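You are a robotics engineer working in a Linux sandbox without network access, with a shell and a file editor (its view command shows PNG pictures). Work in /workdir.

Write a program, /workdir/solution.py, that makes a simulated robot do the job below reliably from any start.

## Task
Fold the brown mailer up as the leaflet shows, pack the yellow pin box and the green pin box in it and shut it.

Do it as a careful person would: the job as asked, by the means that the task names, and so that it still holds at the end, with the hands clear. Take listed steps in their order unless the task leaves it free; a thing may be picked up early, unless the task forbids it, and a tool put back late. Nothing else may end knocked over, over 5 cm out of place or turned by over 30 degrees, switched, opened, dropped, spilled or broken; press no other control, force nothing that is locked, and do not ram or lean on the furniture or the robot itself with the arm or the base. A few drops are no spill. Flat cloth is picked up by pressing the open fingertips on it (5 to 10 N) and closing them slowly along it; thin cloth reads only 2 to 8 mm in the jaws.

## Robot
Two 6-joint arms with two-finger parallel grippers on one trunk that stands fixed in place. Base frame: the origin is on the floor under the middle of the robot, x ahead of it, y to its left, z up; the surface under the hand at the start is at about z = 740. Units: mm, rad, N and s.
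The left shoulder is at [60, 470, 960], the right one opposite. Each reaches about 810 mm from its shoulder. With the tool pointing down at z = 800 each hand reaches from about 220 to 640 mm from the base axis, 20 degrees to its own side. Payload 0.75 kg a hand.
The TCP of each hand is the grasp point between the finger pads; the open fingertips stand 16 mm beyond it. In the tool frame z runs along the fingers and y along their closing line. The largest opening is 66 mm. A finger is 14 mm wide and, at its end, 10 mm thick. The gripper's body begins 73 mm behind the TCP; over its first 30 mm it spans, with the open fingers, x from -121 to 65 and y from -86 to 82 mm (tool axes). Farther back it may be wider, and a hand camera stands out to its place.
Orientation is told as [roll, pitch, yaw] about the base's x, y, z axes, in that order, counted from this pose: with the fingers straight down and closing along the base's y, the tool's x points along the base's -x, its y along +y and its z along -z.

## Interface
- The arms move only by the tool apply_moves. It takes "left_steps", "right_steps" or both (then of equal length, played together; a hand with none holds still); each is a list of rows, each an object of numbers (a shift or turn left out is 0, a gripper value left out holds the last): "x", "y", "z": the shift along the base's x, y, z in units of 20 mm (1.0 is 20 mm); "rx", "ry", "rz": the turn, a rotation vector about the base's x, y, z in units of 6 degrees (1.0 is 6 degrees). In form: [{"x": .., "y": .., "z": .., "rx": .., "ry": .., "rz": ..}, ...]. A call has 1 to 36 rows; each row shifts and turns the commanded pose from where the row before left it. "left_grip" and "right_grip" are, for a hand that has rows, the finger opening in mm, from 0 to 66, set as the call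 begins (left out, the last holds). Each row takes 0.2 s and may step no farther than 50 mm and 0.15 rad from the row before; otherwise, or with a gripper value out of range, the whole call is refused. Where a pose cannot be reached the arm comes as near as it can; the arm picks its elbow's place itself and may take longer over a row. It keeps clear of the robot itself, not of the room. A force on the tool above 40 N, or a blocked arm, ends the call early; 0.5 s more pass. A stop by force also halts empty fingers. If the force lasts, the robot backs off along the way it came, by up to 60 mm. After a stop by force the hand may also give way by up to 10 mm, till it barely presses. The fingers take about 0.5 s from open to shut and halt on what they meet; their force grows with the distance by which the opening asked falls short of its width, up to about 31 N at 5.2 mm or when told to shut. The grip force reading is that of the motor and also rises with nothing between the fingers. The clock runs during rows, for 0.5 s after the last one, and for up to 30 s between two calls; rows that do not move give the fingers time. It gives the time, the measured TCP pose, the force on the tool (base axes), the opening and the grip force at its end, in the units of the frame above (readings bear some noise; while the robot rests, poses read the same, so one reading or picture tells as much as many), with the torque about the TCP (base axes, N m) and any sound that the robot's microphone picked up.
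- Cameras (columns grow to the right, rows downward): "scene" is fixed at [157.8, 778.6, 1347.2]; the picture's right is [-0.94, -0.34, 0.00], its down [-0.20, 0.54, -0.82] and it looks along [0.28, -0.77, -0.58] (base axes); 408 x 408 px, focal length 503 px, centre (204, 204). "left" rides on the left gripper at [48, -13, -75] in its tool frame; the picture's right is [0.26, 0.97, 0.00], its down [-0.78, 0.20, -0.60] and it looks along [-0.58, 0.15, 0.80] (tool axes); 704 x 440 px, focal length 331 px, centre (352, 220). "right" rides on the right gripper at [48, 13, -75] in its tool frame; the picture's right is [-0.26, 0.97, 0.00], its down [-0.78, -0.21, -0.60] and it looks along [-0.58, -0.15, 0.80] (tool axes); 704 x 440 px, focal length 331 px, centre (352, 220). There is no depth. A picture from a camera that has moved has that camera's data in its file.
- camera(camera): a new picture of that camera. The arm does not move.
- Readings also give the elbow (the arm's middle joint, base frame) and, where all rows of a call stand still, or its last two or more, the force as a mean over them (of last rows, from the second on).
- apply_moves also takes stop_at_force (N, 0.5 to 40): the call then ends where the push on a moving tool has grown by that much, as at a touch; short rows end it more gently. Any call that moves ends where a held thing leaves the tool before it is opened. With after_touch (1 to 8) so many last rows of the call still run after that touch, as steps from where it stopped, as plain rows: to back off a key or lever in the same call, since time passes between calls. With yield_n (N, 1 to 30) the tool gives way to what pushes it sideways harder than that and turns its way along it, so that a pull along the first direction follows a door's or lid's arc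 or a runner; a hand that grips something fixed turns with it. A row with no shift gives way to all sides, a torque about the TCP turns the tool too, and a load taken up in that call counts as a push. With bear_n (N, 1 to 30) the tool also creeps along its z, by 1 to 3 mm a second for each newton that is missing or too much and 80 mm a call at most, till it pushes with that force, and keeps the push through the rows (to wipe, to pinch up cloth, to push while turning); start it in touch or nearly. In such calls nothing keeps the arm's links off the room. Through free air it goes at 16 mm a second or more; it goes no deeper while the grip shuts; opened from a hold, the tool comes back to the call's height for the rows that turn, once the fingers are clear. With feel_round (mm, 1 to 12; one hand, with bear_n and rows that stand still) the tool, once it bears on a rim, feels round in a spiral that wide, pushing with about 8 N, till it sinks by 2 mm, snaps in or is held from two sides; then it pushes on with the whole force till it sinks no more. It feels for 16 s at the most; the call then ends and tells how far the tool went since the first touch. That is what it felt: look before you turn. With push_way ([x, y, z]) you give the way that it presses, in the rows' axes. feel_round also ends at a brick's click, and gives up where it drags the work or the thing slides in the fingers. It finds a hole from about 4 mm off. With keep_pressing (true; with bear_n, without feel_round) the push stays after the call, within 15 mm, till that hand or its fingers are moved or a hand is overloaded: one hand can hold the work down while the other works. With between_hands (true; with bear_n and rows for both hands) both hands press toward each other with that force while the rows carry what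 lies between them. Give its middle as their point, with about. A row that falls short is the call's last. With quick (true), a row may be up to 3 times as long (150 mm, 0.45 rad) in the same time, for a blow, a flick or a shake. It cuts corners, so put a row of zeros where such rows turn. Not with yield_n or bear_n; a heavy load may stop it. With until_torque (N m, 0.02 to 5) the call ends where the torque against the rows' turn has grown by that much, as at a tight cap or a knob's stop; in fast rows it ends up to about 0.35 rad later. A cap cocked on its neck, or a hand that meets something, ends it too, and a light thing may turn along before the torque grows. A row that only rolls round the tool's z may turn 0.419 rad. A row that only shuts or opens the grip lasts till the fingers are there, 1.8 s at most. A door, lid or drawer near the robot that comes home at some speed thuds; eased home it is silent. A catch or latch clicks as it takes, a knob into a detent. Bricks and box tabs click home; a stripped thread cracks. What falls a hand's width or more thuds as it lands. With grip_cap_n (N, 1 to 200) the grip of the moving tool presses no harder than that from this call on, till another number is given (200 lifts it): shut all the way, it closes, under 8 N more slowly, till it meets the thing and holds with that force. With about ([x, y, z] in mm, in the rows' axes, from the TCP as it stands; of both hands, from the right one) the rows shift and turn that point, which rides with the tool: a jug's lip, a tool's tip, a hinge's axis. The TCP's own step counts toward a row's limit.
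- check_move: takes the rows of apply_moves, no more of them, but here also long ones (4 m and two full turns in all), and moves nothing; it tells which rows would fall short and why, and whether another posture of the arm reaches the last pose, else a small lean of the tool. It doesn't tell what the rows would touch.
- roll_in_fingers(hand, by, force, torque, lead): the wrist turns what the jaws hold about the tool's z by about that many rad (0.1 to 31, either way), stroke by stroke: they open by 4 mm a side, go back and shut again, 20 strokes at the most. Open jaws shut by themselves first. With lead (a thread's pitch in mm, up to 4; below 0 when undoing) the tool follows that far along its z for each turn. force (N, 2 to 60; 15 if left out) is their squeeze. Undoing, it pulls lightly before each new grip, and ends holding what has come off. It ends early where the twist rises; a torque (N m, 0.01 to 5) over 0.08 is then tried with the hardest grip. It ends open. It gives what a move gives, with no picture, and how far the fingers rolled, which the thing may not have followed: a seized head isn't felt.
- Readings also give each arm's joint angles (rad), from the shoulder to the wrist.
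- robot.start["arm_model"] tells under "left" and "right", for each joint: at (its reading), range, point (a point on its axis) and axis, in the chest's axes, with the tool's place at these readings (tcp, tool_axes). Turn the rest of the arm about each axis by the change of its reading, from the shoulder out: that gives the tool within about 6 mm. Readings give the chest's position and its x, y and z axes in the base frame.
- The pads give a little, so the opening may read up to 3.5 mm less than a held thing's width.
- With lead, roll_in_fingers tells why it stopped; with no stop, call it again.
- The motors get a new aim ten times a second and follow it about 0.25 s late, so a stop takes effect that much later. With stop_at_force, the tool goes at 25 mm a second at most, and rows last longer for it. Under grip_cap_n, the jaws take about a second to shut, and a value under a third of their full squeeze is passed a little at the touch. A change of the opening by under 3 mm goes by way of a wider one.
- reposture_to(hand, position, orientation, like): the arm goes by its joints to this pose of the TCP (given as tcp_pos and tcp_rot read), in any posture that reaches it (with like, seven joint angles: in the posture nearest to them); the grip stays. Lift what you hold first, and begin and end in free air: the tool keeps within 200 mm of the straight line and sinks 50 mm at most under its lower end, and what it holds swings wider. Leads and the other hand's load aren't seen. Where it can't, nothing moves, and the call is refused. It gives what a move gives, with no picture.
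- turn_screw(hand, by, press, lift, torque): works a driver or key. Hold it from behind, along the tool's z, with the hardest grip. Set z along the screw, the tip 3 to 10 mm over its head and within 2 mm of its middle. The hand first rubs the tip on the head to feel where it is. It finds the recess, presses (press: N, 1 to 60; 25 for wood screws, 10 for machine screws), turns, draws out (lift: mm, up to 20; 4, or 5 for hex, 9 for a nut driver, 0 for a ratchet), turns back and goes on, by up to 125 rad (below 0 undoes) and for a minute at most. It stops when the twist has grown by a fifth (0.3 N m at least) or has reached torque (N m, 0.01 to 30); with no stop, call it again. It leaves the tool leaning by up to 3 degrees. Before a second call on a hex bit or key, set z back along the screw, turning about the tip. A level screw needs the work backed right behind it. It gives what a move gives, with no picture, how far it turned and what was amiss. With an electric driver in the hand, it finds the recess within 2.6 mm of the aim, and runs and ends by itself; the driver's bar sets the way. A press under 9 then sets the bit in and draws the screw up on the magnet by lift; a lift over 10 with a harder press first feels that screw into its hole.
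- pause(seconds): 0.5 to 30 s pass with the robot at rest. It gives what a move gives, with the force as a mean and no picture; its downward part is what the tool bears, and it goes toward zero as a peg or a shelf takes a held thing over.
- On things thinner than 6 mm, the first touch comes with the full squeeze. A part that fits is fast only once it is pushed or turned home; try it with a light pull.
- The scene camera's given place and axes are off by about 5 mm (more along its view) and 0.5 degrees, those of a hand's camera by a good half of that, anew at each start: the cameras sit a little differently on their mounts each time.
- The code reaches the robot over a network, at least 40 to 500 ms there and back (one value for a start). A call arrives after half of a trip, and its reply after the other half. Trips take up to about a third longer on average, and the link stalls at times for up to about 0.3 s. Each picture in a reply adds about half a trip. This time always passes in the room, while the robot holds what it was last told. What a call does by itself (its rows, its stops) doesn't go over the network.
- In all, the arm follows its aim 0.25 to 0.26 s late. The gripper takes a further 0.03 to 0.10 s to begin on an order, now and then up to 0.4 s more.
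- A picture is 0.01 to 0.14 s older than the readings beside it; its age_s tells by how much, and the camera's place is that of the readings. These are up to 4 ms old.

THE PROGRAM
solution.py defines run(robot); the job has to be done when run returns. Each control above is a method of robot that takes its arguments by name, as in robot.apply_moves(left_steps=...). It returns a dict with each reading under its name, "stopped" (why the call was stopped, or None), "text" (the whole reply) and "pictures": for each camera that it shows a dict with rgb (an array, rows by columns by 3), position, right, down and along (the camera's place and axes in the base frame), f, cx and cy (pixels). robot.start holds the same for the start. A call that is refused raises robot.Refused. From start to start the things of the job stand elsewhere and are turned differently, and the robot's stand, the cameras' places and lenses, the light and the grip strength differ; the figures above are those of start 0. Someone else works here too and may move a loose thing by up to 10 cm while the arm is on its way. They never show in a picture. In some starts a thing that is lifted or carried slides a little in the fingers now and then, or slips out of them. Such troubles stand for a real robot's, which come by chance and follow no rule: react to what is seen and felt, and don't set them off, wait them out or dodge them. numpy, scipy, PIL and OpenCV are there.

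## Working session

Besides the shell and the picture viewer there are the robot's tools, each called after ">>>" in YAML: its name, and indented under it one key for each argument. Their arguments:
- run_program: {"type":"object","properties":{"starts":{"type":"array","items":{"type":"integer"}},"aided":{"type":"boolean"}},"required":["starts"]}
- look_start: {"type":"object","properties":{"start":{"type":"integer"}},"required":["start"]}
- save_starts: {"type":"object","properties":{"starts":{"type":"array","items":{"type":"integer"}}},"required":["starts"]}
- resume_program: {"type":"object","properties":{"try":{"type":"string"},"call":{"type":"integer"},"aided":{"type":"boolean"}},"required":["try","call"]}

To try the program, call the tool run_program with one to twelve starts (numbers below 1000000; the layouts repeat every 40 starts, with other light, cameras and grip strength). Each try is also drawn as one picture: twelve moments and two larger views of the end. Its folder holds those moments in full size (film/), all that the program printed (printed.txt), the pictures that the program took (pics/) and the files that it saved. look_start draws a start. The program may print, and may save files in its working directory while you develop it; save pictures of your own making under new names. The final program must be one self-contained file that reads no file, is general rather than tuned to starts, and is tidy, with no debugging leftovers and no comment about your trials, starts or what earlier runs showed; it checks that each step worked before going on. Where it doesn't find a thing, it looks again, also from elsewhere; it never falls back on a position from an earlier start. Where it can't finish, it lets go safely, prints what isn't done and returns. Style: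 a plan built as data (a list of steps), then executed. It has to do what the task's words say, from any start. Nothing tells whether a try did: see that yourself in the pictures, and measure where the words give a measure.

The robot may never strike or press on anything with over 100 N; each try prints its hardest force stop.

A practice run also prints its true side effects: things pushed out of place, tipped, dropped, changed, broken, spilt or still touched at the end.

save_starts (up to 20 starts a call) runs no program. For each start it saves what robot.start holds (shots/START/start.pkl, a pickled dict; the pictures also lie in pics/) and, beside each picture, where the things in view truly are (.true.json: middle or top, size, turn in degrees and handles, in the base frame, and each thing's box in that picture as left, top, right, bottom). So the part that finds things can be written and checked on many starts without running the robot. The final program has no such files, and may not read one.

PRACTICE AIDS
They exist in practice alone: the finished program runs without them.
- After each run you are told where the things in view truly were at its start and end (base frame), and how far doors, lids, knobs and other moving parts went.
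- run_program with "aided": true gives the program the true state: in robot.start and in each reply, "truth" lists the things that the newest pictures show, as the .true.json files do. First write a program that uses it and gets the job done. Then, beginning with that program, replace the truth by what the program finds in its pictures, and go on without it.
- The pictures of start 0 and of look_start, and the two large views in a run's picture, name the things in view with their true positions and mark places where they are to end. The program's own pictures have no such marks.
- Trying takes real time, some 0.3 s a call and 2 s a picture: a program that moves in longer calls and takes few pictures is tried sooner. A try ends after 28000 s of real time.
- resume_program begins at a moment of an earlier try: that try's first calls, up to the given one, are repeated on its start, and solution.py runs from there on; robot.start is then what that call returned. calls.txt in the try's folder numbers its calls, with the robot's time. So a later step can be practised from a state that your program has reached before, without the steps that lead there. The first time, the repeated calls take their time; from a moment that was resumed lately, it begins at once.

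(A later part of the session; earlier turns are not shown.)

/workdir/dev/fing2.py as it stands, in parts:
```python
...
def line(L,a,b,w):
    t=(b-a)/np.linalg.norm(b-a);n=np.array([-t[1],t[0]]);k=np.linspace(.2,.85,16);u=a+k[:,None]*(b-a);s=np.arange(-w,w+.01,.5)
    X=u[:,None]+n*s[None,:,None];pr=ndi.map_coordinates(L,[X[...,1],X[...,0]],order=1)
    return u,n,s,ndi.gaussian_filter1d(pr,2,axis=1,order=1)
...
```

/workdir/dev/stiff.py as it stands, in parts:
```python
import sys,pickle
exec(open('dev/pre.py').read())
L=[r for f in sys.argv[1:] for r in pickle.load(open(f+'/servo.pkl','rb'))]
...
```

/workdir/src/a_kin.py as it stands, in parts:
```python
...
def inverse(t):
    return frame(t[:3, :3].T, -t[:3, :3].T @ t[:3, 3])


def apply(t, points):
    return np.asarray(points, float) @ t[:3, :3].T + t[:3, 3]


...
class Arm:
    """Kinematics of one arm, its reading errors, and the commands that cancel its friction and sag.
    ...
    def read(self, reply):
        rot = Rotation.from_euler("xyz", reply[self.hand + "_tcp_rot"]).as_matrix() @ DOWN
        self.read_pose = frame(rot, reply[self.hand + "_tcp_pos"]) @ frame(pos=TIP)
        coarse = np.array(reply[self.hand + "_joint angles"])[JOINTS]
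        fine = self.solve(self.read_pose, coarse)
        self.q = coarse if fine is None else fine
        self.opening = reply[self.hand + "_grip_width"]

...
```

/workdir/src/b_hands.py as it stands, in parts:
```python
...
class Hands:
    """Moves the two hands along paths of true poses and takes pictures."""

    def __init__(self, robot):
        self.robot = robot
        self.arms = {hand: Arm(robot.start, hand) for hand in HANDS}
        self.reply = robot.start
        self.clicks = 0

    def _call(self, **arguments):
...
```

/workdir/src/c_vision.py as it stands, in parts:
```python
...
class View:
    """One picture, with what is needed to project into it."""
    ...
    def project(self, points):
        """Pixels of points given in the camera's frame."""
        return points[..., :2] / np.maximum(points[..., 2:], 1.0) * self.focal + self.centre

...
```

View /workdir/start0/pics/000_scene.png

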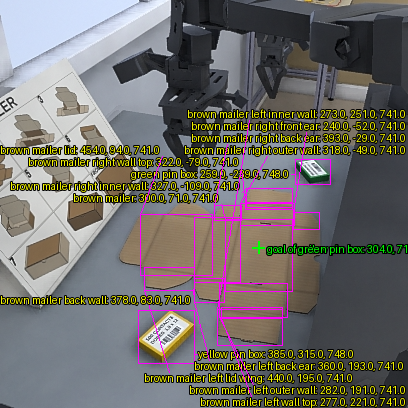

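```bash
cd /workdir && cat runs/058_start38/log.txt | cut -c1-230; ls runs/058_start38 runs/058_start38/pics | head -60; cat exp/e5.py exp/e6.py exp/e9.py exp/e13.py | cut -c1-250
```

```text
#266  L(-37,214,79) e(-7,-4,-11) F(13,-6,-6) w26 R(-32,-213,88) e(-1,-1,-2) F(10,8,-8) w24 | F=90 ?B=87 lfe=89 ?rfe=89 lbe=90 rbe=89 lo=90 lt=79 li=100 ro=90 rt=79 ri=100 rw=4 M=(355,-2,741)/-89/0
#274 got L(40,283,6) e(1,-2,1) F(-6,4,5) w47 | F=90 B=87 lfe=89 ?rfe=89 lbe=90 ?rbe=89 lo=90 lt=79 li=100 ro=90 rt=79 ri=100 rw=4 M=(355,-2,741)/-89/0
{'name': 'yellow pin box', 'centre': [389.0, 281.0, 851.0], 'size': [75.0, 48.0, 16.0], 'yaw': -129.0, 'tilt': 1, 'foot_top_z': [842.0, 859.0]} [-1.0, -0.1, -8.8]
#278 over L(-13,32,84) e(-2,0,-4) F(-9,17,-0) w47 | F=90 B=87 lfe=89 ?rfe=89 lbe=90 ?rbe=89 lo=90 lt=79 li=100 ro=90 rt=79 ri=100 ?rw=4 M=(355,-2,741)/-89/0
#281 down L(3,33,7) e(-1,1,-1) F(-2,1,3) w57 | F=90 B=87 lfe=89 ?rfe=89 lbe=90 rbe=89 lo=90 lt=80 li=100 ro=90 rt=79 ri=100 ?rw=4 M=(355,1,741)/-89/0
#284 packed L(-30,214,120) e(0,-1,0) F(12,-6,-3) w57 | F=90 ?B=87 lfe=89 ?rfe=89 lbe=90 rbe=89 lo=90 lt=80 li=100 ro=90 rt=79 ri=100 rw=4 M=(355,1,741)/-89/0
{'name': 'yellow pin box', 'centre': [358.0, 34.0, 751.0], 'size': [75.0, 48.0, 16.0], 'yaw': -179.0, 'tilt': 0, 'foot_top_z': [743.0, 759.0]}
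#290 got R(57,-289,2) e(-1,0,-3) F(-5,-4,5) w47 | F=90 ?B=87 ?lfe=89 ?rfe=89 ?lbe=90 rbe=89 lo=90 lt=80 li=100 ro=90 rt=79 ri=100 rw=4 M=(355,1,741)/-89/0
{'name': 'green pin box', 'centre': [419.0, -287.0, 853.0], 'size': [75.0, 48.0, 16.0], 'yaw': 139.0, 'tilt': 0, 'foot_top_z': [844.0, 861.0]} [0.5, 0.9, -10.4]
#294 over R(-13,-33,88) e(-2,-1,-0) F(-8,-17,-0) w47 | F=90 B=87 ?lfe=89 ?rfe=89 ?lbe=90 rbe=89 lo=90 lt=80 li=100 ro=90 rt=79 ri=100 rw=4 M=(355,1,741)/-89/0
#300 down R(5,-32,9) e(1,0,0) F(-6,-16,4) w56 | F=90 B=87 ?lfe=89 ?rfe=89 lbe=90 rbe=89 lo=90 lt=80 li=100 ro=90 rt=79 ri=100 rw=4 M=(354,-3,741)/-89/0
#303 packed R(-29,-214,121) e(1,1,1) F(12,7,-4) w56 | ?F=90 ?B=87 ?lfe=89 ?rfe=89 lbe=90 rbe=89 lo=90 lt=80 li=100 ro=90 rt=79 ri=100 rw=4 M=(354,-3,741)/-89/0
{'name': 'green pin box', 'centre': [362.0, -35.0, 751.0], 'size': [75.0, 48.0, 16.0], 'yaw': -179.0, 'tilt': 0, 'foot_top_z': [743.0, 759.0]}
== checkpoint packed call 303 time 556.7
#309 hold L(-51,47,37) e(1,-1,-1) F(-6,8,4) w3 R(-29,-211,121) e(0,0,1) F(9,6,-5) w56 | F=90 B=87 ?lfe=89 ?rfe=89 lbe=90 ?rbe=89 lo=90 lt=80 li=100 ro=90 rt=79 ri=100 rw=4 M=(356,-3,742)/-90/0
#310 pinned L(-53,47,37) e(1,-1,-1) F(-2,2,10) w3 R(-30,-211,121) e(0,0,1) F(9,5,-5) w56 | F=90 B=87 ?lfe=89 ?rfe=89 lbe=90 ?rbe=89 lo=90 lt=80 li=100 ro=90 rt=79 ri=100 rw=4 M=(356,-3,741)/-90/0
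#314 T0 R(60,-52,184) e(2,0,-0) F(-11,-9,5) w2 | F=90 B=87 ?lfe=89 ?rfe=89 ?lbe=90 ?rbe=89 lo=90 lt=80 li=100 ?ro=90 ?rt=79 ri=100 rw=4 M=(356,-4,742)/-90/0
#315 T40 R(39,-51,179) e(-1,1,1) F(11,6,-9) w3 | F=90 B=87 L=3 T=35 ?lfe=89 ?rfe=89 ?lbe=90 ?rbe=89 lo=90 lt=80 li=100 ?ro=90 ?rt=79 ri=100 rw=4 M=(357,-3,742)/-89/0
#316 T80 R(28,-51,162) e(-1,1,-0) F(3,1,6) w2 | F=90 B=87 L=2 T=76 ?lfe=89 ?rfe=89 ?lbe=90 ?rbe=89 lo=90 lt=80 li=100 ?ro=90 ?rt=79 ri=100 rw=4 M=(357,-3,741)/-89/0
#317 T122 R(31,-50,141) e(-2,2,-1) F(-12,-4,9) w2 | F=90 B=87 L=3 T=117 ?lfe=89 ?rfe=89 ?lbe=90 ?rbe=89 lo=90 lt=80 li=100 ?ro=90 ?rt=79 ri=100 rw=-14 M=(358,-3,742)/-89/0
#321 bent R(58,-170,135) e(2,0,-1) F(-12,-1,7) w30 | F=90 B=87 L=1 T=60 ?lfe=89 ?rfe=89 ?lbe=90 ?rbe=89 lo=90 lt=80 li=100 ro=90 rt=79 ri=100 rw=-4 M=(357,-3,741)/-89/0
#324 wing R(61,-104,96) e(6,-4,-0) F(16,4,-10) w44 | F=91 B=91 L=5 T=60 ?lfe=89 ?rfe=89 ?lbe=90 ?rbe=89 lo=90 lt=80 li=100 ro=90 rt=79 ri=100 rw=47 M=(357,-3,743)/-89/1
#325 wing R(51,-62,107) e(-2,0,-1) F(-13,-11,5) w44 | F=90 B=90 L=-3 T=60 ?lfe=89 ?rfe=89 ?lbe=90 ?rbe=89 lo=90 lt=80 li=100 ro=90 rt=79 ri=100 rw=135 M=(358,-3,741)/-89/0
#326 pinch R(53,-61,108) e(0,1,-0) F(-6,-9,6) w6 | F=90 B=88 L=3 T=60 ?lfe=89 ?rfe=89 ?lbe=90 ?rbe=89 lo=90 lt=80 li=99 ro=90 rt=79 ri=100 rw=172 M=(357,-3,741)/-89/0
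#330 off R(56,-169,147) e(3,1,1) F(13,8,-7) w45 | F=90 B=88 T=60 lfe=89 ?rfe=89 ?lbe=90 ?rbe=89 lo=90 lt=80 li=99 ?ro=90 rt=79 ri=100 rw=103 M=(358,-2,741)/-89/0
#339 hold L(-32,216,91) e(-2,1,1) F(5,-2,-5) w24 R(-52,-48,37) e(0,0,-1) F(-10,-10,4) w3 | F=90 B=88 T=60 ?lfe=89 ?rfe=89 ?lbe=90 ?rbe=89 lo=90 lt=80 li=99 ro=90 rt=79 ri=100 rw=103 M=(357,-1,742)/-89/0
#340 pinned L(-32,214,91) e(-2,1,1) F(4,-3,-5) w24 R(-53,-50,37) e(0,0,-1) F(-5,-2,8) w3 | F=90 B=88 T=60 ?lfe=89 ?rfe=89 ?lbe=90 ?rbe=89 lo=90 lt=80 li=99 ro=90 rt=79 ri=100 rw=103 M=(357,-1,741)/-89/0
#343 wing L(61,106,94) e(6,6,-2) F(16,-1,-8) w44 | F=90 B=91 L=7 T=60 ?lfe=89 ?rfe=89 ?lbe=90 ?rbe=89 lo=90 lt=80 li=99 ro=90 rt=79 ri=100 lw=35 rw=103 M=(357,-1,742)/-89/0
#344 wing L(52,63,105) e(-1,1,-3) F(-13,10,4) w44 | F=91 B=88 L=-3 T=60 ?lfe=89 ?rfe=89 ?lbe=90 ?rbe=89 lo=90 lt=80 li=99 ro=90 rt=79 ri=100 lw=126 rw=103 M=(359,-2,742)/-91/0
#345 pinch L(54,63,105) e(1,1,-3) F(-10,9,4) w5 | F=91 B=87 L=3 T=59 ?lfe=89 ?rfe=89 ?lbe=90 ?rbe=89 lo=90 lt=80 li=99 ro=90 rt=79 ri=100 lw=172 rw=103 M=(358,-2,742)/-90/0
#349 off L(52,171,146) e(-1,1,0) F(14,-5,-7) w44 | F=91 B=87 T=59 ?lfe=89 rfe=90 ?lbe=90 ?rbe=89 ?lo=90 lt=80 li=99 ro=90 rt=79 ri=100 lw=102 rw=103 M=(359,-2,741)/-90/0
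== checkpoint wings call 352 time 657.8
#355 L38 R(-44,15,124) e(2,1,2) F(3,4,8) w0 | F=91 B=91 L=35 T=84 ?lfe=89 ?rfe=90 ?lbe=90 ?rbe=89 lo=90 lt=80 li=99 ro=90 rt=79 ri=100 lw=102 rw=103 M=(356,7,741)/-91/0
#357 back L(62,15,41) e(1,0,2) F(18,-10,-11) w0 R(-45,15,122) e(0,1,0) F(0,-1,7) w0 | F=91 B=91 L=37 T=84 ?lfe=89 ?rfe=90 ?lbe=90 ?rbe=89 lo=90 lt=80 li=99 ro=90 rt=79 ri=100 lw=102 rw=103 M=(356,8,741)/-91/0
#358 L42 T100 L(62,14,39) e(-1,-1,-0) F(-15,9,6) w0 R(-44,3,110) e(-1,3,4) F(7,23,1) w0 | F=91 B=91 L=41 T=94 ?lfe=89 ?rfe=90 ?lbe=90 ?rbe=89 lo=90 lt=80 li=99 ro=90 rt=79 ri=100 lw=102 rw=103 M=(358,-1,741)/-87/0
#359 L45 T120 L(63,14,39) e(0,-1,-0) F(13,-8,-10) w0 R(-39,4,101) e(-2,4,4) F(-2,8,9) w0 | F=91 B=91 L=44 T=114 ?lfe=89 ?rfe=90 ?lbe=90 ?rbe=89 lo=90 lt=80 li=99 ro=90 rt=79 ri=100 lw=102 rw=103 M=(358,-1,741)/-86/0
#360 L45 T120 L(63,15,39) e(-1,-1,-0) F(21,-11,-10) w0 R(-39,3,99) e(-1,3,2) F(-4,4,9) w0 | F=91 B=91 L=45 T=116 ?lfe=89 ?rfe=90 ?lbe=90 ?rbe=89 lo=90 lt=80 li=99 ro=90 rt=79 ri=100 lw=102 rw=103 M=(358,-1,741)/-85/0
#361 L52 T120 L(63,15,40) e(0,0,0) F(13,-6,-10) w0 R(-42,2,91) e(0,2,4) F(-1,6,10) w0 | F=91 B=91 L=50 T=116 ?lfe=89 ?rfe=90 ?lbe=90 ?rbe=89 lo=90 lt=80 li=99 ro=90 rt=79 ri=100 lw=102 rw=103 M=(358,-1,741)/-85/0
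#362 L60 T120 L(63,16,40) e(0,0,0) F(14,-6,-4) w0 R(-46,3,79) e(-1,3,4) F(-3,5,9) w0 | F=91 B=91 L=58 T=116 ?lfe=89 ?rfe=90 ?lbe=90 ?rbe=89 lo=90 lt=80 li=99 ro=90 rt=79 ri=100 lw=102 rw=103 M=(359,-1,741)/-85/0
#363 L69 T114 L(64,16,40) e(0,0,0) F(-14,9,6) w0 R(-51,2,63) e(0,2,2) F(-2,6,8) w0 | F=91 B=91 L=68 T=112 ?lfe=89 ?rfe=90 ?lbe=90 ?rbe=89 lo=90 lt=80 li=99 ro=90 rt=79 ri=100 lw=102 rw=103 M=(359,-1,741)/-85/0
#366 free L(89,170,43) e(0,-1,3) F(16,-5,-10) w0 R(-69,3,113) e(-1,3,3) F(0,-2,-9) w0 | F=91 B=91 L=69 T=105 ?lfe=89 ?rfe=90 ?lbe=90 ?rbe=89 lo=90 lt=80 ?li=99 ?ro=90 ?rt=79 ri=100 lw=102 rw=103 M=(359,-1,741)/-85/0
== checkpoint tucked call 366 time 685.2
#368 press L(88,170,44) e(0,0,4) F(12,-4,-8) w0 R(-15,-7,77) e(2,0,3) F(2,2,7) w0 | F=91 B=91 L=74 T=102 ?lfe=89 ?rfe=90 ?lbe=90 ?rbe=89 lo=90 lt=80 ?li=99 ?ro=90 ?rt=79 ri=100 lw=102 rw=103 M=(359,-1,741)/-85/0
#370 shut L(88,171,44) e(0,0,4) F(11,-3,-8) w0 R(-19,-8,55) e(0,-1,-2) F(-5,-10,6) w0 | F=89 B=91 L=91 T=89 ?lfe=89 ?rfe=90 ?lbe=90 ?rbe=89 lo=90 lt=80 ?li=99 ?ro=90 ?rt=79 ri=100 lw=102 rw=103 M=(359,-2,741)/-85/0
#372 up L(88,171,44) e(-1,0,5) F(9,-3,-8) w0 R(-17,-6,102) e(1,1,2) F(-1,-1,-9) w0 | F=89 B=91 L=91 T=89 ?lfe=89 ?rfe=90 ?lbe=90 ?rbe=89 lo=90 lt=80 ?li=99 ?ro=90 ?rt=79 ri=100 lw=102 rw=103 M=(359,-2,741)/-85/0
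#374 t696 | F=89 B=91 L=91 T=89 ?lfe=89 ?rfe=90 ?lbe=90 ?rbe=89 lo=90 lt=80 ?li=99 ?ro=90 ?rt=79 ri=100 lw=102 rw=103 M=(359,-2,741)/-85/0
#376 t705 | F=89 B=91 L=91 T=89 ?lfe=89 ?rfe=90 ?lbe=90 ?rbe=89 lo=90 lt=80 ?li=99 ?ro=90 ?rt=79 ri=100 lw=102 rw=103 M=(359,-2,741)/-85/0
#378 t726 | F=89 B=91 L=91 T=89 ?lfe=89 ?rfe=90 ?lbe=90 ?rbe=89 lo=90 lt=80 ?li=99 ?ro=90 ?rt=79 ri=100 lw=102 rw=103 M=(359,-2,741)/-85/0
runs/058_start38:
calls.txt
ck_packed.pkl
ck_tucked.pkl
ck_wings.pkl
film
film.png
log.txt
pics
printed.txt
servo.pkl
solution.py

runs/058_start38/pics:
325_left.json
325_left.png
335_left.json
335_left.png
341_left.json
341_left.png
344_right.json
344_right.png
352_right.json
352_right.png
361_right.json
361_right.png
368_left.json
368_left.png
372_right.json
372_right.png
381_right.json
381_right.png
391_right.json
391_right.png
400_right.json
400_right.png
411_left.json
411_left.png
414_left.json
414_left.png
417_left.json
417_left.png
426_right.json
426_right.png
429_left.json
429_left.png
433_left.json
433_left.png
435_left.json
435_left.png
437_left.json
437_left.png
439_left.json
439_left.png
442_left.json
442_left.png
def main(robot):
    job, H = begin(robot)
    def up(h): H.move({h: frame(pos=(0, 0, 50)) @ H.arms[h].pose})
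    press(job, "left", 160, 50, 40)
    pry(job, "right", (166, -128), (0, 1), 46); up("left"); retruth(job); show(job, "", [])
    press(job, "left", 0, 65, 50)
    pry(job, "right", (-20, -208), (0, 1), 55, force=9); retruth(job); show(job, "", [])
    up("left"); press(job, "left", -70, 65, 30)
    pry(job, "right", (-72, -137), (0, 1), 47, force=6); retruth(job); show(job, "", [])
    up("left"); up("right"); H.move({"left": job.box @ tool((0, 230, 60))})
    press(job, "right", 0, -50, 50)
    pry(job, "left", (-20, 208), (0, -1), 55, force=12); retruth(job); show(job, "", [])
    up("right"); press(job, "right", 75, -50, 30)
    pry(job, "left", (72, 137), (0, -1), 47, force=9); retruth(job); show(job, "", [])
def main(robot):
    job, H = begin(robot)
    retruth(job); fold_back2(job, 160); leave(job, "left"); retruth(job); checkpoint("back", job)
    slide(job, place(job, 398, -10)); checkpoint("slid2", job)
    fold_front(job); checkpoint("front", job)
def trial(job, h, edge, inward, length, name, mode, force=11, lean=2, down=10, spin=-90, half=9.5):
    H = job.hands; inward = vec(*inward, 0); edge = vec(*edge, 0); arm = H.arms[h]
    toward = np.degrees(np.arctan2(-inward[1], -inward[0]))
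    P = lambda d, z: job.box @ tool(edge + inward * (d - half) + UP * z, lean, toward, spin)
    def where():
        p = apply(inverse(job.box), H.arms[h].pose[:3, 3]); return (p - edge) @ inward + half, p[2]
    out = []
    def note():
        p = apply(inverse(job.box), H.arms[h].pose[:3, 3]); r = unit((arm.pose[:3, 3] - arm.points[0]) * [1, 1, 0]); f = vec(*H.robot.last[h + "_force"])
        out.append("(%.1f %.1f %.1f t%.0f r%.0f a%.0f)" % (where()[0], (p - edge) @ np.cross(UP, inward), p[2], f @ np.cross(UP, r), f @ r, now(job, name)))
    F = job.box[:3, :3] @ inward * force
    H.move({h: P(-8, 30)}, grips={h: 0}); H.move({h: P(-7, 4)}, step=12)
    H.move({h: P(-6, -1.5)}, step=2, push={h: -3 * UP})
    H.move({h: P(0, where()[1] - .5)}, step=2, push={h: F * .7 - down / 2 * UP}); d0, z0 = where()
    H.move({h: P(d0 + .7, z0 - .7)}, step=2, push={h: F - down * UP}); note()
    d, floor = where()
    arc = lambda a: P(d + length * (1 - cosd(a)) + min(a, 6) / 6, floor + length * sind(a))
    if mode == "fast":
        H.move({h: [arc(a) for a in (2, 4, 7)]}, step=6, push={h: F}); note()
    if mode == "slow":
        H.move({h: arc(1)}, step=6, push={h: F - 3 * UP}); note()
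        H.move({h: [arc(a) for a in (2, 3, 4, 5, 6, 7)]}, step=6, push={h: F}, touching=[h]); note()
    H.move({h: [arc(a) for a in (11, 16, 22)]}, step=6, push={h: F}, touching=[h]); note()
    log(mode, force, down, lean, " ".join(out), angles(H.robot)[-22:])
    H.move({h: [P(-8, 26), P(-8, 40)]}, step=10)
    if now(job, name) > 1.5:
        H.move({h: P(20, 40)}); H.move({h: P(20, 3)}, step=5, push={h: -4 * UP}); H.move({h: P(20, 40)})
    retruth(job)

def main(robot):
    job, H = begin(robot)
    retruth(job); up(job, "left", 20); press(job, "left", -36, 56, 36, 45, 24, z=20); retruth(job); show(job); checkpoint("hold", job)
    H.move({"right": [job.box @ tool((-105, -170, 80), 0, 0, -45), job.box @ tool((-115, -25, 45), 0, 0, -90)]})
    for mode, force, down in (("fast", 9, 10), ("slow", 9, 10), ("fast", 9, 3), ("slow", 9, 3), ("fast", 13, 10), ("slow", 13, 3), ("fast", 9, 10), ("slow", 6, 3)):
        trial(job, "right", (-106.3, -25), (1, 0), 54.8, "front wall", mode, force, down=down)
def main(robot):
    job, H = begin(robot)
    retruth(job); show(job); up(job, "right", 20)
    side_wall(job, "right"); unhold(job, "left"); show(job); retruth(job); checkpoint("side", job)
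    H.move({"right": side_wait(job, "right", y=150, z=120)})
    hold_front(job, "right"); retruth(job)
    side_wall(job, "left"); unhold(job, "right"); H.look("scene"); show(job); retruth(job); checkpoint("sides", job)
```

```bash
cd /workdir && python - <<'E'
import json
for s in range(40):
    T={}
    for c in('scene','left','right'):
        for t in json.load(open(f'shots/{s}/pics/000_{c}.true.json'))['things']: T[t['name']]=t
    m=T['brown mailer'];y=T.get('yellow pin box');g=T.get('green pin box')
    f=lambda t:'(%4.0f,%4.0f,%4.0f)'%(t['centre'][0],t['centre'][1],t['yaw']) if t else 'none'
    oth=[ (n,[round(v) for v in t['centre']],round(t.get('yaw',0))) for n,t in T.items() if 'mailer' not in n and 'pin box' not in n]
    print(s,'M(%4.0f,%4.0f,%4.0f)'%(m['centre'][0],m['centre'][1],(m['yaw']+180)%180-90),'Y',f(y),'G',f(g),oth)
E
python -c "
import json
d=json.load(open('/workdir/shots/0/pics/000_scene.true.json'))
for t in d['things'][:6]: print(t)
print([k for k in d])"
```

```text
0 M( 300,  71,   9) Y ( 385, 315,-108) G ( 259,-239, -54) []
1 M( 317, -20, -26) Y ( 271, 232, 172) G ( 450,-363, 158) []
2 M( 278,  32,  -5) Y ( 440, 270,  31) G ( 338,-288, 113) []
3 M( 325, 134, -30) Y ( 266, 378,  89) G ( 414,-302,-163) []
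4 M( 374,-205,  22) Y ( 328, 149,-120) G ( 532,-420, -52) []
5 M( 283,-135,  22) Y ( 443, 101, -19) G ( 270,-427,-149) []
6 M( 356,  46,  28) Y ( 253, 390, 169) G ( 404,-328,  39) []
7 M( 337,  56, -12) Y ( 333, 425,  28) G ( 318,-219,  -9) []
8 M( 416,-185, -40) Y ( 396, 114,  -3) G ( 356,-481,  41) []
9 M( 344,  20, -33) Y ( 304, 279, -94) G ( 282,-373, -61) []
10 M( 302,  39, -18) Y ( 318, 398,  90) G ( 367,-286, -72) []
11 M( 352,   0,   2) Y ( 477, 322, 151) G ( 354,-289,-131) []
12 M( 298,  23, -26) Y ( 494, 183,  72) G ( 426,-358,  72) []
13 M( 328,  42,  15) Y ( 412, 229,-117) G ( 389,-292,  26) []
14 M( 411,  76,  51) Y ( 302, 333,-161) G ( 596,-169,  -3) []
15 M( 309,  18,  22) Y ( 428, 358,  72) G ( 320,-367, 155) []
16 M( 340,-134,   2) Y ( 364, 177, 137) G ( 401,-486, 101) []
17 M( 355, -75, -20) Y ( 539, 105,-177) G ( 437,-357, 136) []
18 M( 360,  20,  -4) Y ( 376, 303,-162) G ( 511,-268,-114) []
19 M( 349, -22,   7) Y ( 451, 251,   3) G ( 361,-338,-144) []
20 M( 349,-162,  -7) Y ( 368, 169, -80) G ( 486,-493,-118) []
21 M( 290, -56,  28) Y ( 281, 245, -64) G ( 356,-392, 134) []
22 M( 380,-181, -12) Y ( 381, 189,-129) G ( 576,-444, 150) []
23 M( 302,  27,   7) Y ( 272, 293,-148) G ( 377,-339, -35) []
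24 M( 312, -47,  15) Y ( 348, 257, -91) G ( 300,-374,-132) []
25 M( 384,-187,  12) Y ( 520,  78,  66) G ( 513,-397,  66) []
26 M( 287, -38,  21) Y ( 335, 241,-152) G ( 306,-330, 170) []
27 M( 308, -68,  14) Y ( 293, 218,-110) G ( 298,-450,-105) []
28 M( 321, -28, -10) Y ( 350, 290,  13) G ( 535,-244,-134) []
29 M( 327, -52,  -6) Y ( 390, 252, -65) G ( 435,-332,-122) []
30 M( 360,-201,   1) Y ( 359, 126, -45) G ( 558,-383,  25) []
31 M( 349,-130,   5) Y ( 526, 173, 174) G ( 360,-459,  51) []
32 M( 306,  -8,   7) Y ( 402, 306,-156) G ( 453,-224,  82) []
33 M( 366,-154,  10) Y ( 546, 186,  77) G ( 492,-433, -90) []
34 M( 325, -43,   2) Y ( 302, 317,   8) G ( 406,-289,-116) []
35 M( 353, -51, -35) Y ( 325, 360, 158) G ( 317,-284,  34) []
36 M( 357,-146, -29) Y ( 402, 175,-156) G ( 449,-547,-147) []
37 M( 370,-165,  21) Y ( 495, 203,-148) G ( 365,-455,   8) []
38 M( 343,  13,  -2) Y ( 388, 283,-130) G ( 416,-288, 139) []
39 M( 330,-141,   5) Y ( 422, 122,-146) G ( 486,-475,  -1) []
{'name': 'brown mailer', 'centre': [300.0, 71.0, 741.0], 'size': [186.0, 103.0, 3.0], 'yaw': -81.0, 'tilt': 0, 'foot_top_z': [740.0, 743.0], 'box': [225, 219, 292, 291]}
{'name': 'yellow pin box', 'centre': [385.0, 315.0, 748.0], 'size': [75.0, 48.0, 16.0], 'yaw': -108.0, 'tilt': 0, 'foot_top_z': [740.0, 756.0], 'box': [138, 310, 194, 363]}
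{'name': 'brown mailer inside', 'top': [304.0, 71.0, 743.0], 'size': [142.0, 76.0], 'yaw': -81.0}
{'name': 'green pin box', 'centre': [259.0, -239.0, 748.0], 'size': [75.0, 48.0, 16.0], 'yaw': -54.0, 'tilt': 0, 'foot_top_z': [740.0, 756.0], 'box': [295, 159, 330, 184]}
{'name': 'brown mailer right inner wall', 'centre': [327.0, -109.0, 741.0], 'handles': [[329.0, -128.0, 741.0]], 'moves': 'turns', 'axis': [-0.99, -0.15, 0.0], 'pivot': [323.0, -83.0, 741.0], 'now': -0.0, 'shut_open': [90.0, 0.0], 'box': [246, 188, 292, 207]}
{'name': 'brown mailer right wall top', 'centre': [322.0, -79.0, 741.0], 'moves': 'turns', 'axis': [-0.99, -0.15, 0.0], 'pivot': [322.0, -76.0, 741.0], 'now': -0.0, 'shut_open': [90.0, 0.0], 'box': [245, 202, 292, 209]}
['time_s', 'things']
```

```bash
cd /workdir && for r in 026 030 031 033 043; do echo "## $r"; cut -c1-200 runs/${r}_start38/log.txt | head -42; done; sed -n '/^def main/,$p' runs/030_start38/solution.py | cut -c1-200;  sed -n '/^def main/,$p' runs/034_start38/solution.py | cut -c1-200
```

```text
## 026
#1  L(37,176,149) e(1,-1,-1) F(-8,6,1) w66 R(44,-174,147) e(0,0,-3) F(0,1,5) w66 | M=(343,13,741)/-92/0
left 90 91
right 100 104
#4  L(10,175,131) e(0,0,1) F(13,-8,-2) w66 R(18,-175,132) e(0,-1,2) F(14,11,-3) w66 | M=(343,13,741)/-92/0
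left 215 219
right 218 223
#7  L(54,177,139) e(-1,0,-1) F(-13,13,-2) w66 R(64,-173,141) e(0,0,1) F(-12,-15,-2) w66 | M=(343,13,741)/-92/0
left 275 275
right 280 288
#10  L(-40,173,110) e(2,0,0) F(10,-10,-4) w66 R(-34,-176,110) e(0,1,0) F(10,12,-4) w66 | M=(343,13,741)/-92/0
left 193 205
right 171 184
box [ 5.8 -0.7  2.2  0.   0.  -0. ] [array([ 2. ,  0. , -0.2, -4.2, -3.2,  1.5]), array([-2. , -0.1, -0. ,  2.8,  1. , -0.7])]
== checkpoint cal call 12 time 13.0
slid [8.2 0.8] 0.043445997068744545
== checkpoint slid call 16 time 22.6
#24 edge d-0.7 -0.7 floor -0.2 R(167,-138,1) e(1,0,2) F(-6,-10,2) w0 | M=(319,-20,742)/-89/0
#25 pry R(165,-110,40) e(-1,10,4) F(-19,-19,2) w0 | rw=18 M=(321,-22,742)/-88/0
#26 pried R(168,-124,64) e(2,2,2) F(-3,-1,-8) w0 | rw=18 M=(321,-22,742)/-88/0
== checkpoint wing call 30 time 47.1
#33  L(-16,69,8) e(-1,-1,1) F(-9,11,19) w50 R(176,-109,27) e(8,-12,2) F(-12,-14,8) w46 | rw=14 M=(323,-22,741)/-86/0
#34  L(-16,69,8) e(-1,-1,0) F(-9,11,18) w50 R(167,-99,24) e(-1,1,1) F(-1,0,5) w0 | rw=19 M=(325,-21,741)/-84/0
#35 wall10 L(-16,68,8) e(-1,-2,0) F(-8,10,19) w50 R(163,-100,40) e(0,5,-0) F(15,8,-11) w0 | rw=19 M=(325,-22,741)/-84/0
#36 wall25 L(-15,68,8) e(0,-2,0) F(-6,9,18) w50 R(149,-103,66) e(-1,5,1) F(12,6,-10) w0 | rw=19 M=(325,-22,741)/-84/0
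#37 wall45 L(-15,68,8) e(0,-2,1) F(-7,8,18) w50 R(125,-107,92) e(-1,3,1) F(4,2,5) w0 | rw=19 M=(325,-22,741)/-84/0
#38 wall70 L(-15,68,8) e(0,-2,1) F(-5,9,17) w50 R(90,-108,111) e(-2,4,0) F(-11,-3,9) w0 | rw=19 M=(325,-22,741)/-84/0
#39 wall90 L(-15,68,8) e(0,-2,1) F(-6,8,17) w50 R(61,-106,118) e(-4,5,0) F(-12,-5,9) w0 | rw=19 M=(325,-22,741)/-84/0
#40 wall112 L(-15,68,8) e(0,-2,1) F(-5,7,17) w50 R(26,-106,118) e(-3,4,3) F(13,4,-11) w0 | ?rw=19 M=(325,-22,741)/-84/0
#43  L(-15,68,8) e(0,-2,1) F(-5,6,17) w50 R(26,-106,118) e(-3,4,3) F(8,4,-10) w0 | ?rw=19 M=(325,-23,741)/-84/0
#44  L(-15,67,8) e(0,-3,0) F(-4,7,17) w50 R(97,-108,111) e(-1,4,3) F(4,1,4) w0 | rw=19 M=(326,-23,741)/-84/0
#47  L(-15,67,8) e(0,-3,0) F(-4,6,17) w50 R(102,-158,109) e(0,4,2) F(12,4,-14) w36 | rw=19 M=(326,-23,741)/-84/0
== checkpoint back1 call 47 time 75.2
## 030
#24 edge d-0.8 -0.8 floor -1.0 -1.1 R(166,-138,-1) e(0,-1,1) F(8,1,6) w0 | M=(319,-19,742)/-89/0
#25 pry R(169,-119,37) e(3,3,4) F(-16,-17,2) w0 | rw=54 M=(321,-21,742)/-88/0
#26 pried R(167,-125,64) e(1,3,1) F(-2,-1,-10) w0 | rw=23 M=(321,-21,742)/-88/0
#27  L(161,51,61) e(-1,0,3) F(16,-11,-7) w40 R(164,-125,65) e(1,3,3) F(-1,-1,-9) w0 | rw=23 M=(320,-21,742)/-88/0
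#30  L(-43,85,8) e(-2,0,-0) F(-11,13,24) w50 R(166,-122,68) e(3,3,6) F(4,3,-7) w0 | rw=23 M=(320,-22,741)/-89/0
== checkpoint wing call 30 time 47.5
#34 low R(169,-121,19) e(1,0,-0) F(3,0,7) w45 | rw=23 M=(320,-23,741)/-89/0
#35  L(-40,84,8) e(0,-1,-0) F(-7,9,22) w50 R(169,-89,34) e(1,-1,-2) F(-14,-10,5) w45 | rw=43 M=(321,-23,742)/-88/0
#36  L(-39,84,8) e(1,0,-0) F(-5,7,20) w50 R(168,-102,19) e(0,0,-2) F(6,2,2) w2 | lfe=1 lbe=1 lo=2 rw=44 M=(320,-23,743)/-88/1
#37 wall70 L(-39,84,8) e(1,-1,-0) F(-4,7,20) w50 R(93,-114,110) e(2,-2,-1) F(-9,-4,8) w2 | B=60 L=9 lfe=2 lo=3 rw=-2 M=(316,-26,744)/-91/2
#38 wall90 L(-39,84,8) e(1,-1,-1) F(-3,7,20) w50 R(61,-113,118) e(2,-2,0) F(-7,-4,-0) w2 | B=80 L=9 lfe=2 lo=2 rw=-17 M=(316,-26,743)/-91/1
TROUBLE the right hand cannot reach a place that it needs
## 031
#34 low R(170,-120,20) e(2,1,1) F(-5,-3,6) w44 | rw=24 M=(321,-23,741)/-88/0
#35  L(-41,84,8) e(-1,-1,-1) F(-7,9,22) w50 R(169,-89,35) e(1,0,-1) F(-9,-6,5) w45 | rw=44 M=(321,-23,742)/-88/1
#36  L(-40,84,8) e(1,-1,-0) F(-5,7,20) w50 R(168,-101,21) e(0,1,-0) F(5,3,4) w2 | lfe=2 lbe=2 lo=2 rw=42 M=(321,-24,744)/-88/2
#37 wall70 L(-40,83,8) e(1,-1,-0) F(-4,7,20) w50 R(92,-114,110) e(0,-2,-1) F(-10,-4,7) w2 | B=60 L=9 lfe=2 lbe=-2 lo=3 rw=-3 M=(316,-28,745)/-92/2
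#38 wall90 L(-39,83,8) e(1,-2,-0) F(-3,6,20) w50 R(61,-112,118) e(1,-1,0) F(-9,-3,1) w2 | B=78 L=10 lfe=2 lbe=-1 lo=2 rw=-18 M=(315,-28,744)/-92/1
#39 wall110 L(-39,83,8) e(1,-2,-0) F(-3,6,19) w50 R(27,-110,116) e(3,-1,1) F(13,1,-10) w2 | B=96 L=12 lfe=1 lbe=-1 lo=1 rw=-27 M=(316,-28,742)/-91/0
#41  L(-39,83,8) e(1,-2,-0) F(-2,5,19) w50 R(27,-110,116) e(3,-1,1) F(8,2,-10) w2 | ?B=98 L=10 lfe=1 lbe=-1 lo=1 rw=-27 M=(317,-28,742)/-91/0
#42  L(-39,82,8) e(1,-2,-1) F(-2,3,18) w50 R(103,-112,105) e(-1,0,0) F(-11,-4,8) w2 | B=60 L=4 lfe=2 lbe=-1 lo=2 rw=-8 M=(318,-27,744)/-90/2
#45  L(-39,82,8) e(1,-3,-1) F(-2,4,18) w50 R(107,-150,105) e(-1,1,1) F(13,4,-13) w30 | B=52 lbe=-1 M=(318,-27,741)/-90/0
== checkpoint back1 call 45 time 75.8
#47  L(-40,86,8) e(1,-3,-1) F(-2,3,19) w50 R(99,-76,27) e(1,-2,0) F(-15,-10,7) w0 | B=53 lfe=2 lbe=-1 lo=3 rw=6 M=(318,-27,745)/-90/2
#48 a90 L(-40,86,8) e(1,-3,-1) F(-2,4,20) w50 R(65,-75,39) e(2,0,-1) F(19,8,-12) w0 | B=81 lfe=3 lbe=-3 lo=3 rw=4 M=(316,-28,746)/-91/3
#49 a120 L(-40,86,8) e(1,-3,-1) F(-1,4,18) w50 R(41,-73,40) e(3,-5,-5) F(19,3,-10) w0 | B=109 lfe=2 lbe=-1 lo=2 rw=4 M=(313,-30,744)/-93/2
#50 a138 L(-41,86,8) e(1,-3,-1) F(-1,4,18) w50 R(31,-73,31) e(3,-5,-5) F(17,2,-6) w0 | B=125 lbe=-1 rw=4 M=(313,-30,741)/-93/0
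#51 a155 L(-41,86,8) e(1,-3,-1) F(-2,4,19) w50 R(28,-72,26) e(5,-3,1) F(13,0,1) w0 | B=135 lbe=-2 rbe=-1 lw=-1 rw=4 M=(313,-30,741)/-93/0
#53  | B=136 lbe=-3 rbe=-3 lw=-2 rw=3 M=(313,-30,741)/-93/0
#55  L(-41,86,8) e(1,-3,-1) F(-1,4,18) w50 R(87,-145,39) e(1,3,1) F(14,7,-12) w0 | B=78 lbe=-1 rbe=-1 ?lw=-2 rw=3 M=(313,-30,741)/-93/0
== checkpoint back call 55 time 100.1
## 033
#56  L(-41,86,8) e(1,-3,-1) F(0,3,18) w50 R(87,-145,39) e(1,3,1) F(15,7,-11) w0 | B=78 lbe=-1 rbe=-1 ?lw=-2 rw=4 M=(313,-30,741)/-93/0
#58 t105 | B=78 lbe=-1 rbe=-1 ?lw=-2 rw=4 M=(313,-30,741)/-93/0
#60 t114 | B=78 lbe=-1 rbe=-1 ?lw=-2 rw=4 M=(313,-30,741)/-93/0
#63 a135 L(-40,87,8) e(1,-3,-1) F(-2,4,19) w50 R(29,-72,34) e(1,-4,-6) F(17,6,-10) w0 | B=135 lbe=-1 rbe=-1 lw=1 rw=4 M=(311,-31,742)/-94/0
#64 insist (-11,2,2) R(26,-67,40) e(-2,1,0) F(12,6,-11) w0 | B=132 lbe=-1 rbe=-1 lw=1 rw=4 M=(311,-31,742)/-94/0
#68  L(-39,174,69) e(1,-1,1) F(9,-6,-10) w50 R(22,-65,43) e(-5,3,3) F(9,5,-7) w0 | B=126 lbe=-1 rbe=-1 rw=4 M=(306,-29,741)/-95/0
#69 162 L(-39,175,69) e(0,0,1) F(7,-5,-10) w50 R(14,-62,32) e(-2,6,9) F(6,0,13) w0 | B=139 lbe=-4 rbe=-4 rw=4 M=(304,-27,741)/-95/0
#70 insist (-3,-1,-9) R(15,-63,29) e(-1,5,7) F(4,7,14) w0 | B=141 lbe=-9 rbe=-9 rw=4 M=(304,-27,741)/-95/0
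#71 insist (3,-7,-16) R(16,-65,28) e(-1,4,5) F(3,7,16) w0 | B=142 ?lbe=-9 rbe=-12 rw=4 M=(304,-28,741)/-95/0
#72 insist (7,-10,-22) R(15,-66,26) e(-1,2,3) F(3,10,21) w0 | B=144 ?lbe=-9 rbe=-16 rw=4 M=(304,-28,741)/-95/0
#73 insist (9,-12,-24) R(16,-66,24) e(0,2,2) F(-9,2,22) w0 | B=145 ?lbe=-9 rbe=-18 rw=4 M=(304,-28,741)/-95/0
#75 t135 | B=146 lbe=-21 rbe=-21 ?rw=4 M=(304,-28,741)/-95/0
#77 t142 | B=148 lbe=-27 rbe=-27 ?rw=4 M=(304,-29,741)/-95/0
#79  L(-40,175,71) e(-1,0,3) F(3,-2,-6) w50 R(92,-159,38) e(1,-1,-1) F(14,5,-12) w0 | B=88 lbe=-11 rbe=-11 rw=4 M=(297,-27,741)/-98/0
#81 t149 | B=88 lbe=-11 rbe=-11 rw=4 M=(297,-27,741)/-98/0
#83 t152 | B=88 lbe=-11 rbe=-11 rw=4 M=(297,-27,741)/-98/0
#85 t157 | B=88 lbe=-11 rbe=-11 rw=4 M=(297,-27,741)/-98/0
#87 t166 | B=88 lbe=-11 rbe=-11 rw=4 M=(297,-27,741)/-98/0
#89 t184 | B=88 lbe=-11 rbe=-11 rw=4 M=(297,-27,741)/-98/0
== checkpoint back call 89 time 183.5
## 043
#110 edge d-0.6 -0.6 floor 0.2 0.2 R(-116,51,0) e(-2,-1,0) F(-18,-30,11) w0 | B=78 lbe=-11 ?rbe=-11 ?rw=4 M=(404,-12,741)/-92/0
#111 pry R(-111,52,13) e(2,0,-3) F(0,18,-12) w0 | F=13 B=78 lbe=-11 ?rbe=-11 ?rw=4 M=(407,-12,742)/-91/0
#112 pry R(-99,50,35) e(1,-2,-3) F(-12,-12,3) w0 | F=39 B=78 lbe=-11 ?rbe=-11 ?rw=4 M=(410,-11,741)/-91/0
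#113 pried R(-113,54,52) e(2,2,2) F(0,-2,-8) w0 | F=15 B=78 lbe=-11 rbe=-11 ?rw=4 M=(410,-11,741)/-91/0
== checkpoint pried call 113 time 228.7
#115 by R(-119,23,4) e(1,-1,2) F(-6,-12,5) w0 | F=15 B=78 lbe=-11 ?rbe=-11 ?rw=4 M=(410,-11,741)/-91/0
#116 a15 L(12,80,8) e(4,0,-1) F(-4,3,22) w4 R(-114,23,4) e(-1,-1,1) F(-13,-23,4) w0 | F=16 B=78 lbe=-11 ?rbe=-11 ?rw=4 M=(411,-11,741)/-91/0
#117 a65 L(14,81,8) e(6,1,-1) F(-1,3,22) w4 R(-85,23,36) e(-2,-1,-2) F(-6,-4,-6) w0 | F=61 B=78 lbe=-11 ?rbe=-11 ?rw=4 M=(413,-10,742)/-90/0
#118 a95 L(14,81,8) e(6,1,-1) F(-2,3,23) w4 R(-58,23,40) e(0,-1,-2) F(-13,-22,4) w0 | F=95 B=78 lbe=-11 rbe=-11 ?rw=4 M=(413,-11,741)/-90/0
#119 a124 L(14,81,8) e(6,1,-1) F(-2,2,23) w4 R(-36,22,32) e(1,-2,-3) F(-4,-4,6) w0 | F=126 B=78 lbe=-11 rbe=-11 ?rw=4 M=(413,-11,741)/-90/0
#120 a148 L(14,82,8) e(6,2,-1) F(-2,3,22) w4 R(-27,24,24) e(-3,0,2) F(-7,-6,14) w0 | F=140 B=78 lfe=-12 rfe=-9 lbe=-11 rbe=-11 ?rw=4 M=(414,-10,741)/-90/0
#121 insist (11,12,-18) R(-23,24,21) e(-1,0,2) F(-16,-26,17) w0 | F=145 B=78 lfe=-25 rfe=-22 lbe=-11 rbe=-11 ?rw=4 M=(415,-10,741)/-89/0
#122 insist (11,13,-17) R(-22,25,20) e(0,1,1) F(-15,-21,15) w0 | F=147 B=78 lfe=-31 rfe=-28 lbe=-11 rbe=-11 ?rw=4 M=(416,-10,741)/-89/0
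#124 t244 | F=148 B=78 lfe=-32 rfe=-31 lbe=-11 rbe=-11 ?rw=4 M=(416,-9,741)/-89/0
#126 t251 | F=148 B=78 lfe=-34 rfe=-35 lbe=-11 rbe=-11 ?rw=4 M=(417,-9,741)/-88/0
#128 t262 | F=150 B=78 lfe=-39 rfe=-40 lbe=-11 rbe=-11 ?rw=4 M=(418,-9,741)/-88/0
#130 t278 | F=151 B=78 lfe=-44 rfe=-44 lbe=-11 rbe=-11 ?rw=4 M=(419,-8,741)/-88/0
#132  L(17,84,8) e(9,4,-1) F(1,4,22) w4 R(-77,27,70) e(-1,3,0) F(-1,-1,-9) w0 | F=90 B=78 lfe=-23 rfe=-23 lbe=-11 ?rbe=-11 rw=3 M=(419,-9,741)/-88/0
== checkpoint front call 132 time 281.6
def main(robot):
    job, H = begin(robot)
    fold_back(job); checkpoint("back1", job)
    fold_back2(job); checkpoint("back", job)
def main(robot):
    job, H = begin(robot)
    retruth(job)
    H.move({"right": job.box @ tool((50, -185, 70), 40, 100, 40)})
    slide(job, place(job, 410, -10), x=-5)
    press(job, "left", 17, 84, 28, 52, 22, z=40); retruth(job); show(job); checkpoint("hold", job)
    pry2(job, "right", (-106.3, 35), (1, 0), 54.8, half=7); retruth(job)
```

```bash
cd /workdir && ls runs/046_start38/pics runs/054_start38/pics | grep png | tr '\n' ' '; cat dev/sheet.py; python dev/sheet.py dev/s.png 2 1 0 runs/058_start38/pics/{400_right,411_left,429_left,442_left}.png
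```

```text
174_left.png 184_right.png 193_right.png 201_left.png 205_right.png 213_right.png 222_left.png 231_left.png 240_right.png 244_right.png 251_right.png 249_right.png 252_right.png 259_right.png 273_left.png 282_right.png 285_left.png 292_left.png 305_right.png 308_scene.png import sys,glob,cv2,numpy as np,os
# sheet.py out cols scale rot files...
out,cols,sc,rot=sys.argv[1],int(sys.argv[2]),float(sys.argv[3]),int(sys.argv[4])
ims=[]
for f in sys.argv[5:]:
    im=cv2.imread(f)
    if rot and im.shape[1]==704: im=im[::-1,::-1].copy()
    im=cv2.resize(im,None,fx=sc,fy=sc,interpolation=cv2.INTER_AREA if sc<1 else cv2.INTER_CUBIC)
    cv2.putText(im,os.path.basename(f)[:-4],(5,18),0,0.55,(0,255,255),2)
    ims.append(im)
H=max(i.shape[0] for i in ims);W=max(i.shape[1] for i in ims)
rows=(len(ims)+cols-1)//cols
S=np.zeros((rows*H,cols*W,3),np.uint8)
for k,i in enumerate(ims): S[k//cols*H:k//cols*H+i.shape[0],k%cols*W:k%cols*W+i.shape[1]]=i
cv2.imwrite(out,S)
```

View /workdir/dev/s.png

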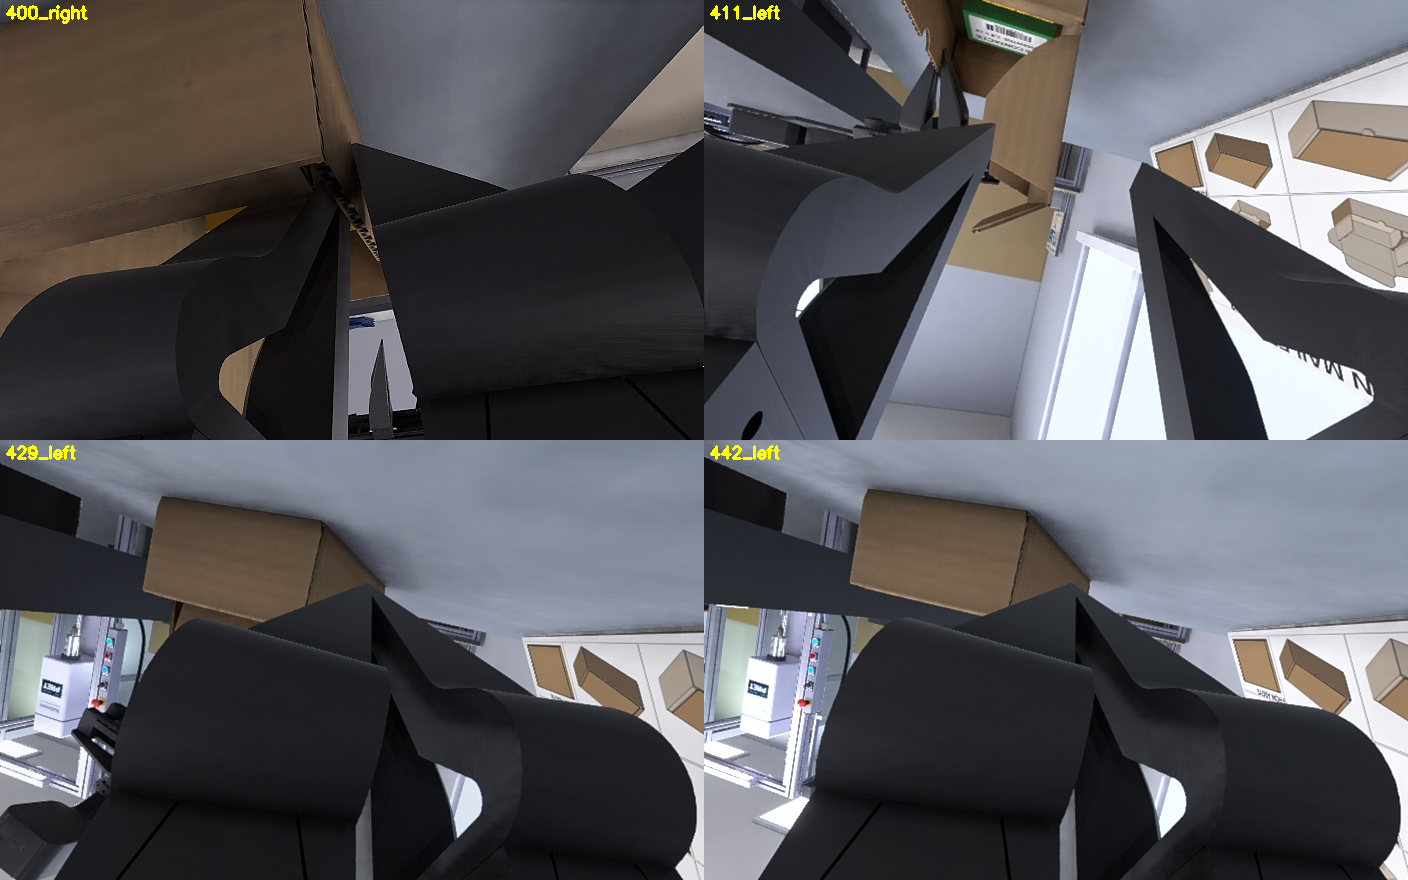

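```bash
cd /workdir && cat > dev/layout2.py <<'E'
exec(open('dev/pre.py').read())
import json
tiles=[]
S=[int(a) for a in sys.argv[1:]]
for s in S:
    st=pickle.load(open(f'shots/{s}/start.pkl','rb'))
    xs=np.arange(800,60,-2.5);ys=np.arange(620,-700,-2.5)
    P=np.stack(np.meshgrid(xs,ys,indexing='ij')+[np.full((len(xs),len(ys)),740.)],-1) if False else np.dstack(list(np.meshgrid(xs,ys,indexing='ij'))+[np.full((len(xs),len(ys)),740.)])
    out=np.zeros(P.shape,np.uint8)
    for c in('scene','left','right'):
        v=View(st['pictures'][c],Arm(st,c) if c!='scene' else None)
        q=apply(inverse(v.pose),P);px=v.project(q).astype(np.float32)
        im=cv2.remap(v.rgb,px[...,0],px[...,1],cv2.INTER_LINEAR)
        ok=(q[...,2]>0)&(px[...,0]>0)&(px[...,0]<v.rgb.shape[1]-1)&(px[...,1]>0)&(px[...,1]<v.rgb.shape[0]-1)
        if c!='scene': ok&=(px[...,1]<150)|(im.mean(2)>90)&(out.mean(2)<70)
        out[ok]=im[ok]
    out=out[...,::-1].copy()
    for x in range(200,800,100): cv2.line(out,(0,int((800-x)/2.5)),(len(ys),int((800-x)/2.5)),(0,0,255) if x in(200,600) else (0,160,0),1)
    cv2.line(out,(248,0),(248,300),(0,160,0),1)
    cv2.putText(out,str(s),(5,20),0,.7,(0,255,255),2);tiles.append(out)
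while len(tiles)%3: tiles.append(tiles[0]*0)
cv2.imwrite('dev/s.png',np.vstack([np.hstack(tiles[i:i+3]) for i in range(0,len(tiles),3)]))
E
python dev/layout2.py 2 5 8 14 22 25 26 21 4 12 36 3
```

```text
(no output)
```

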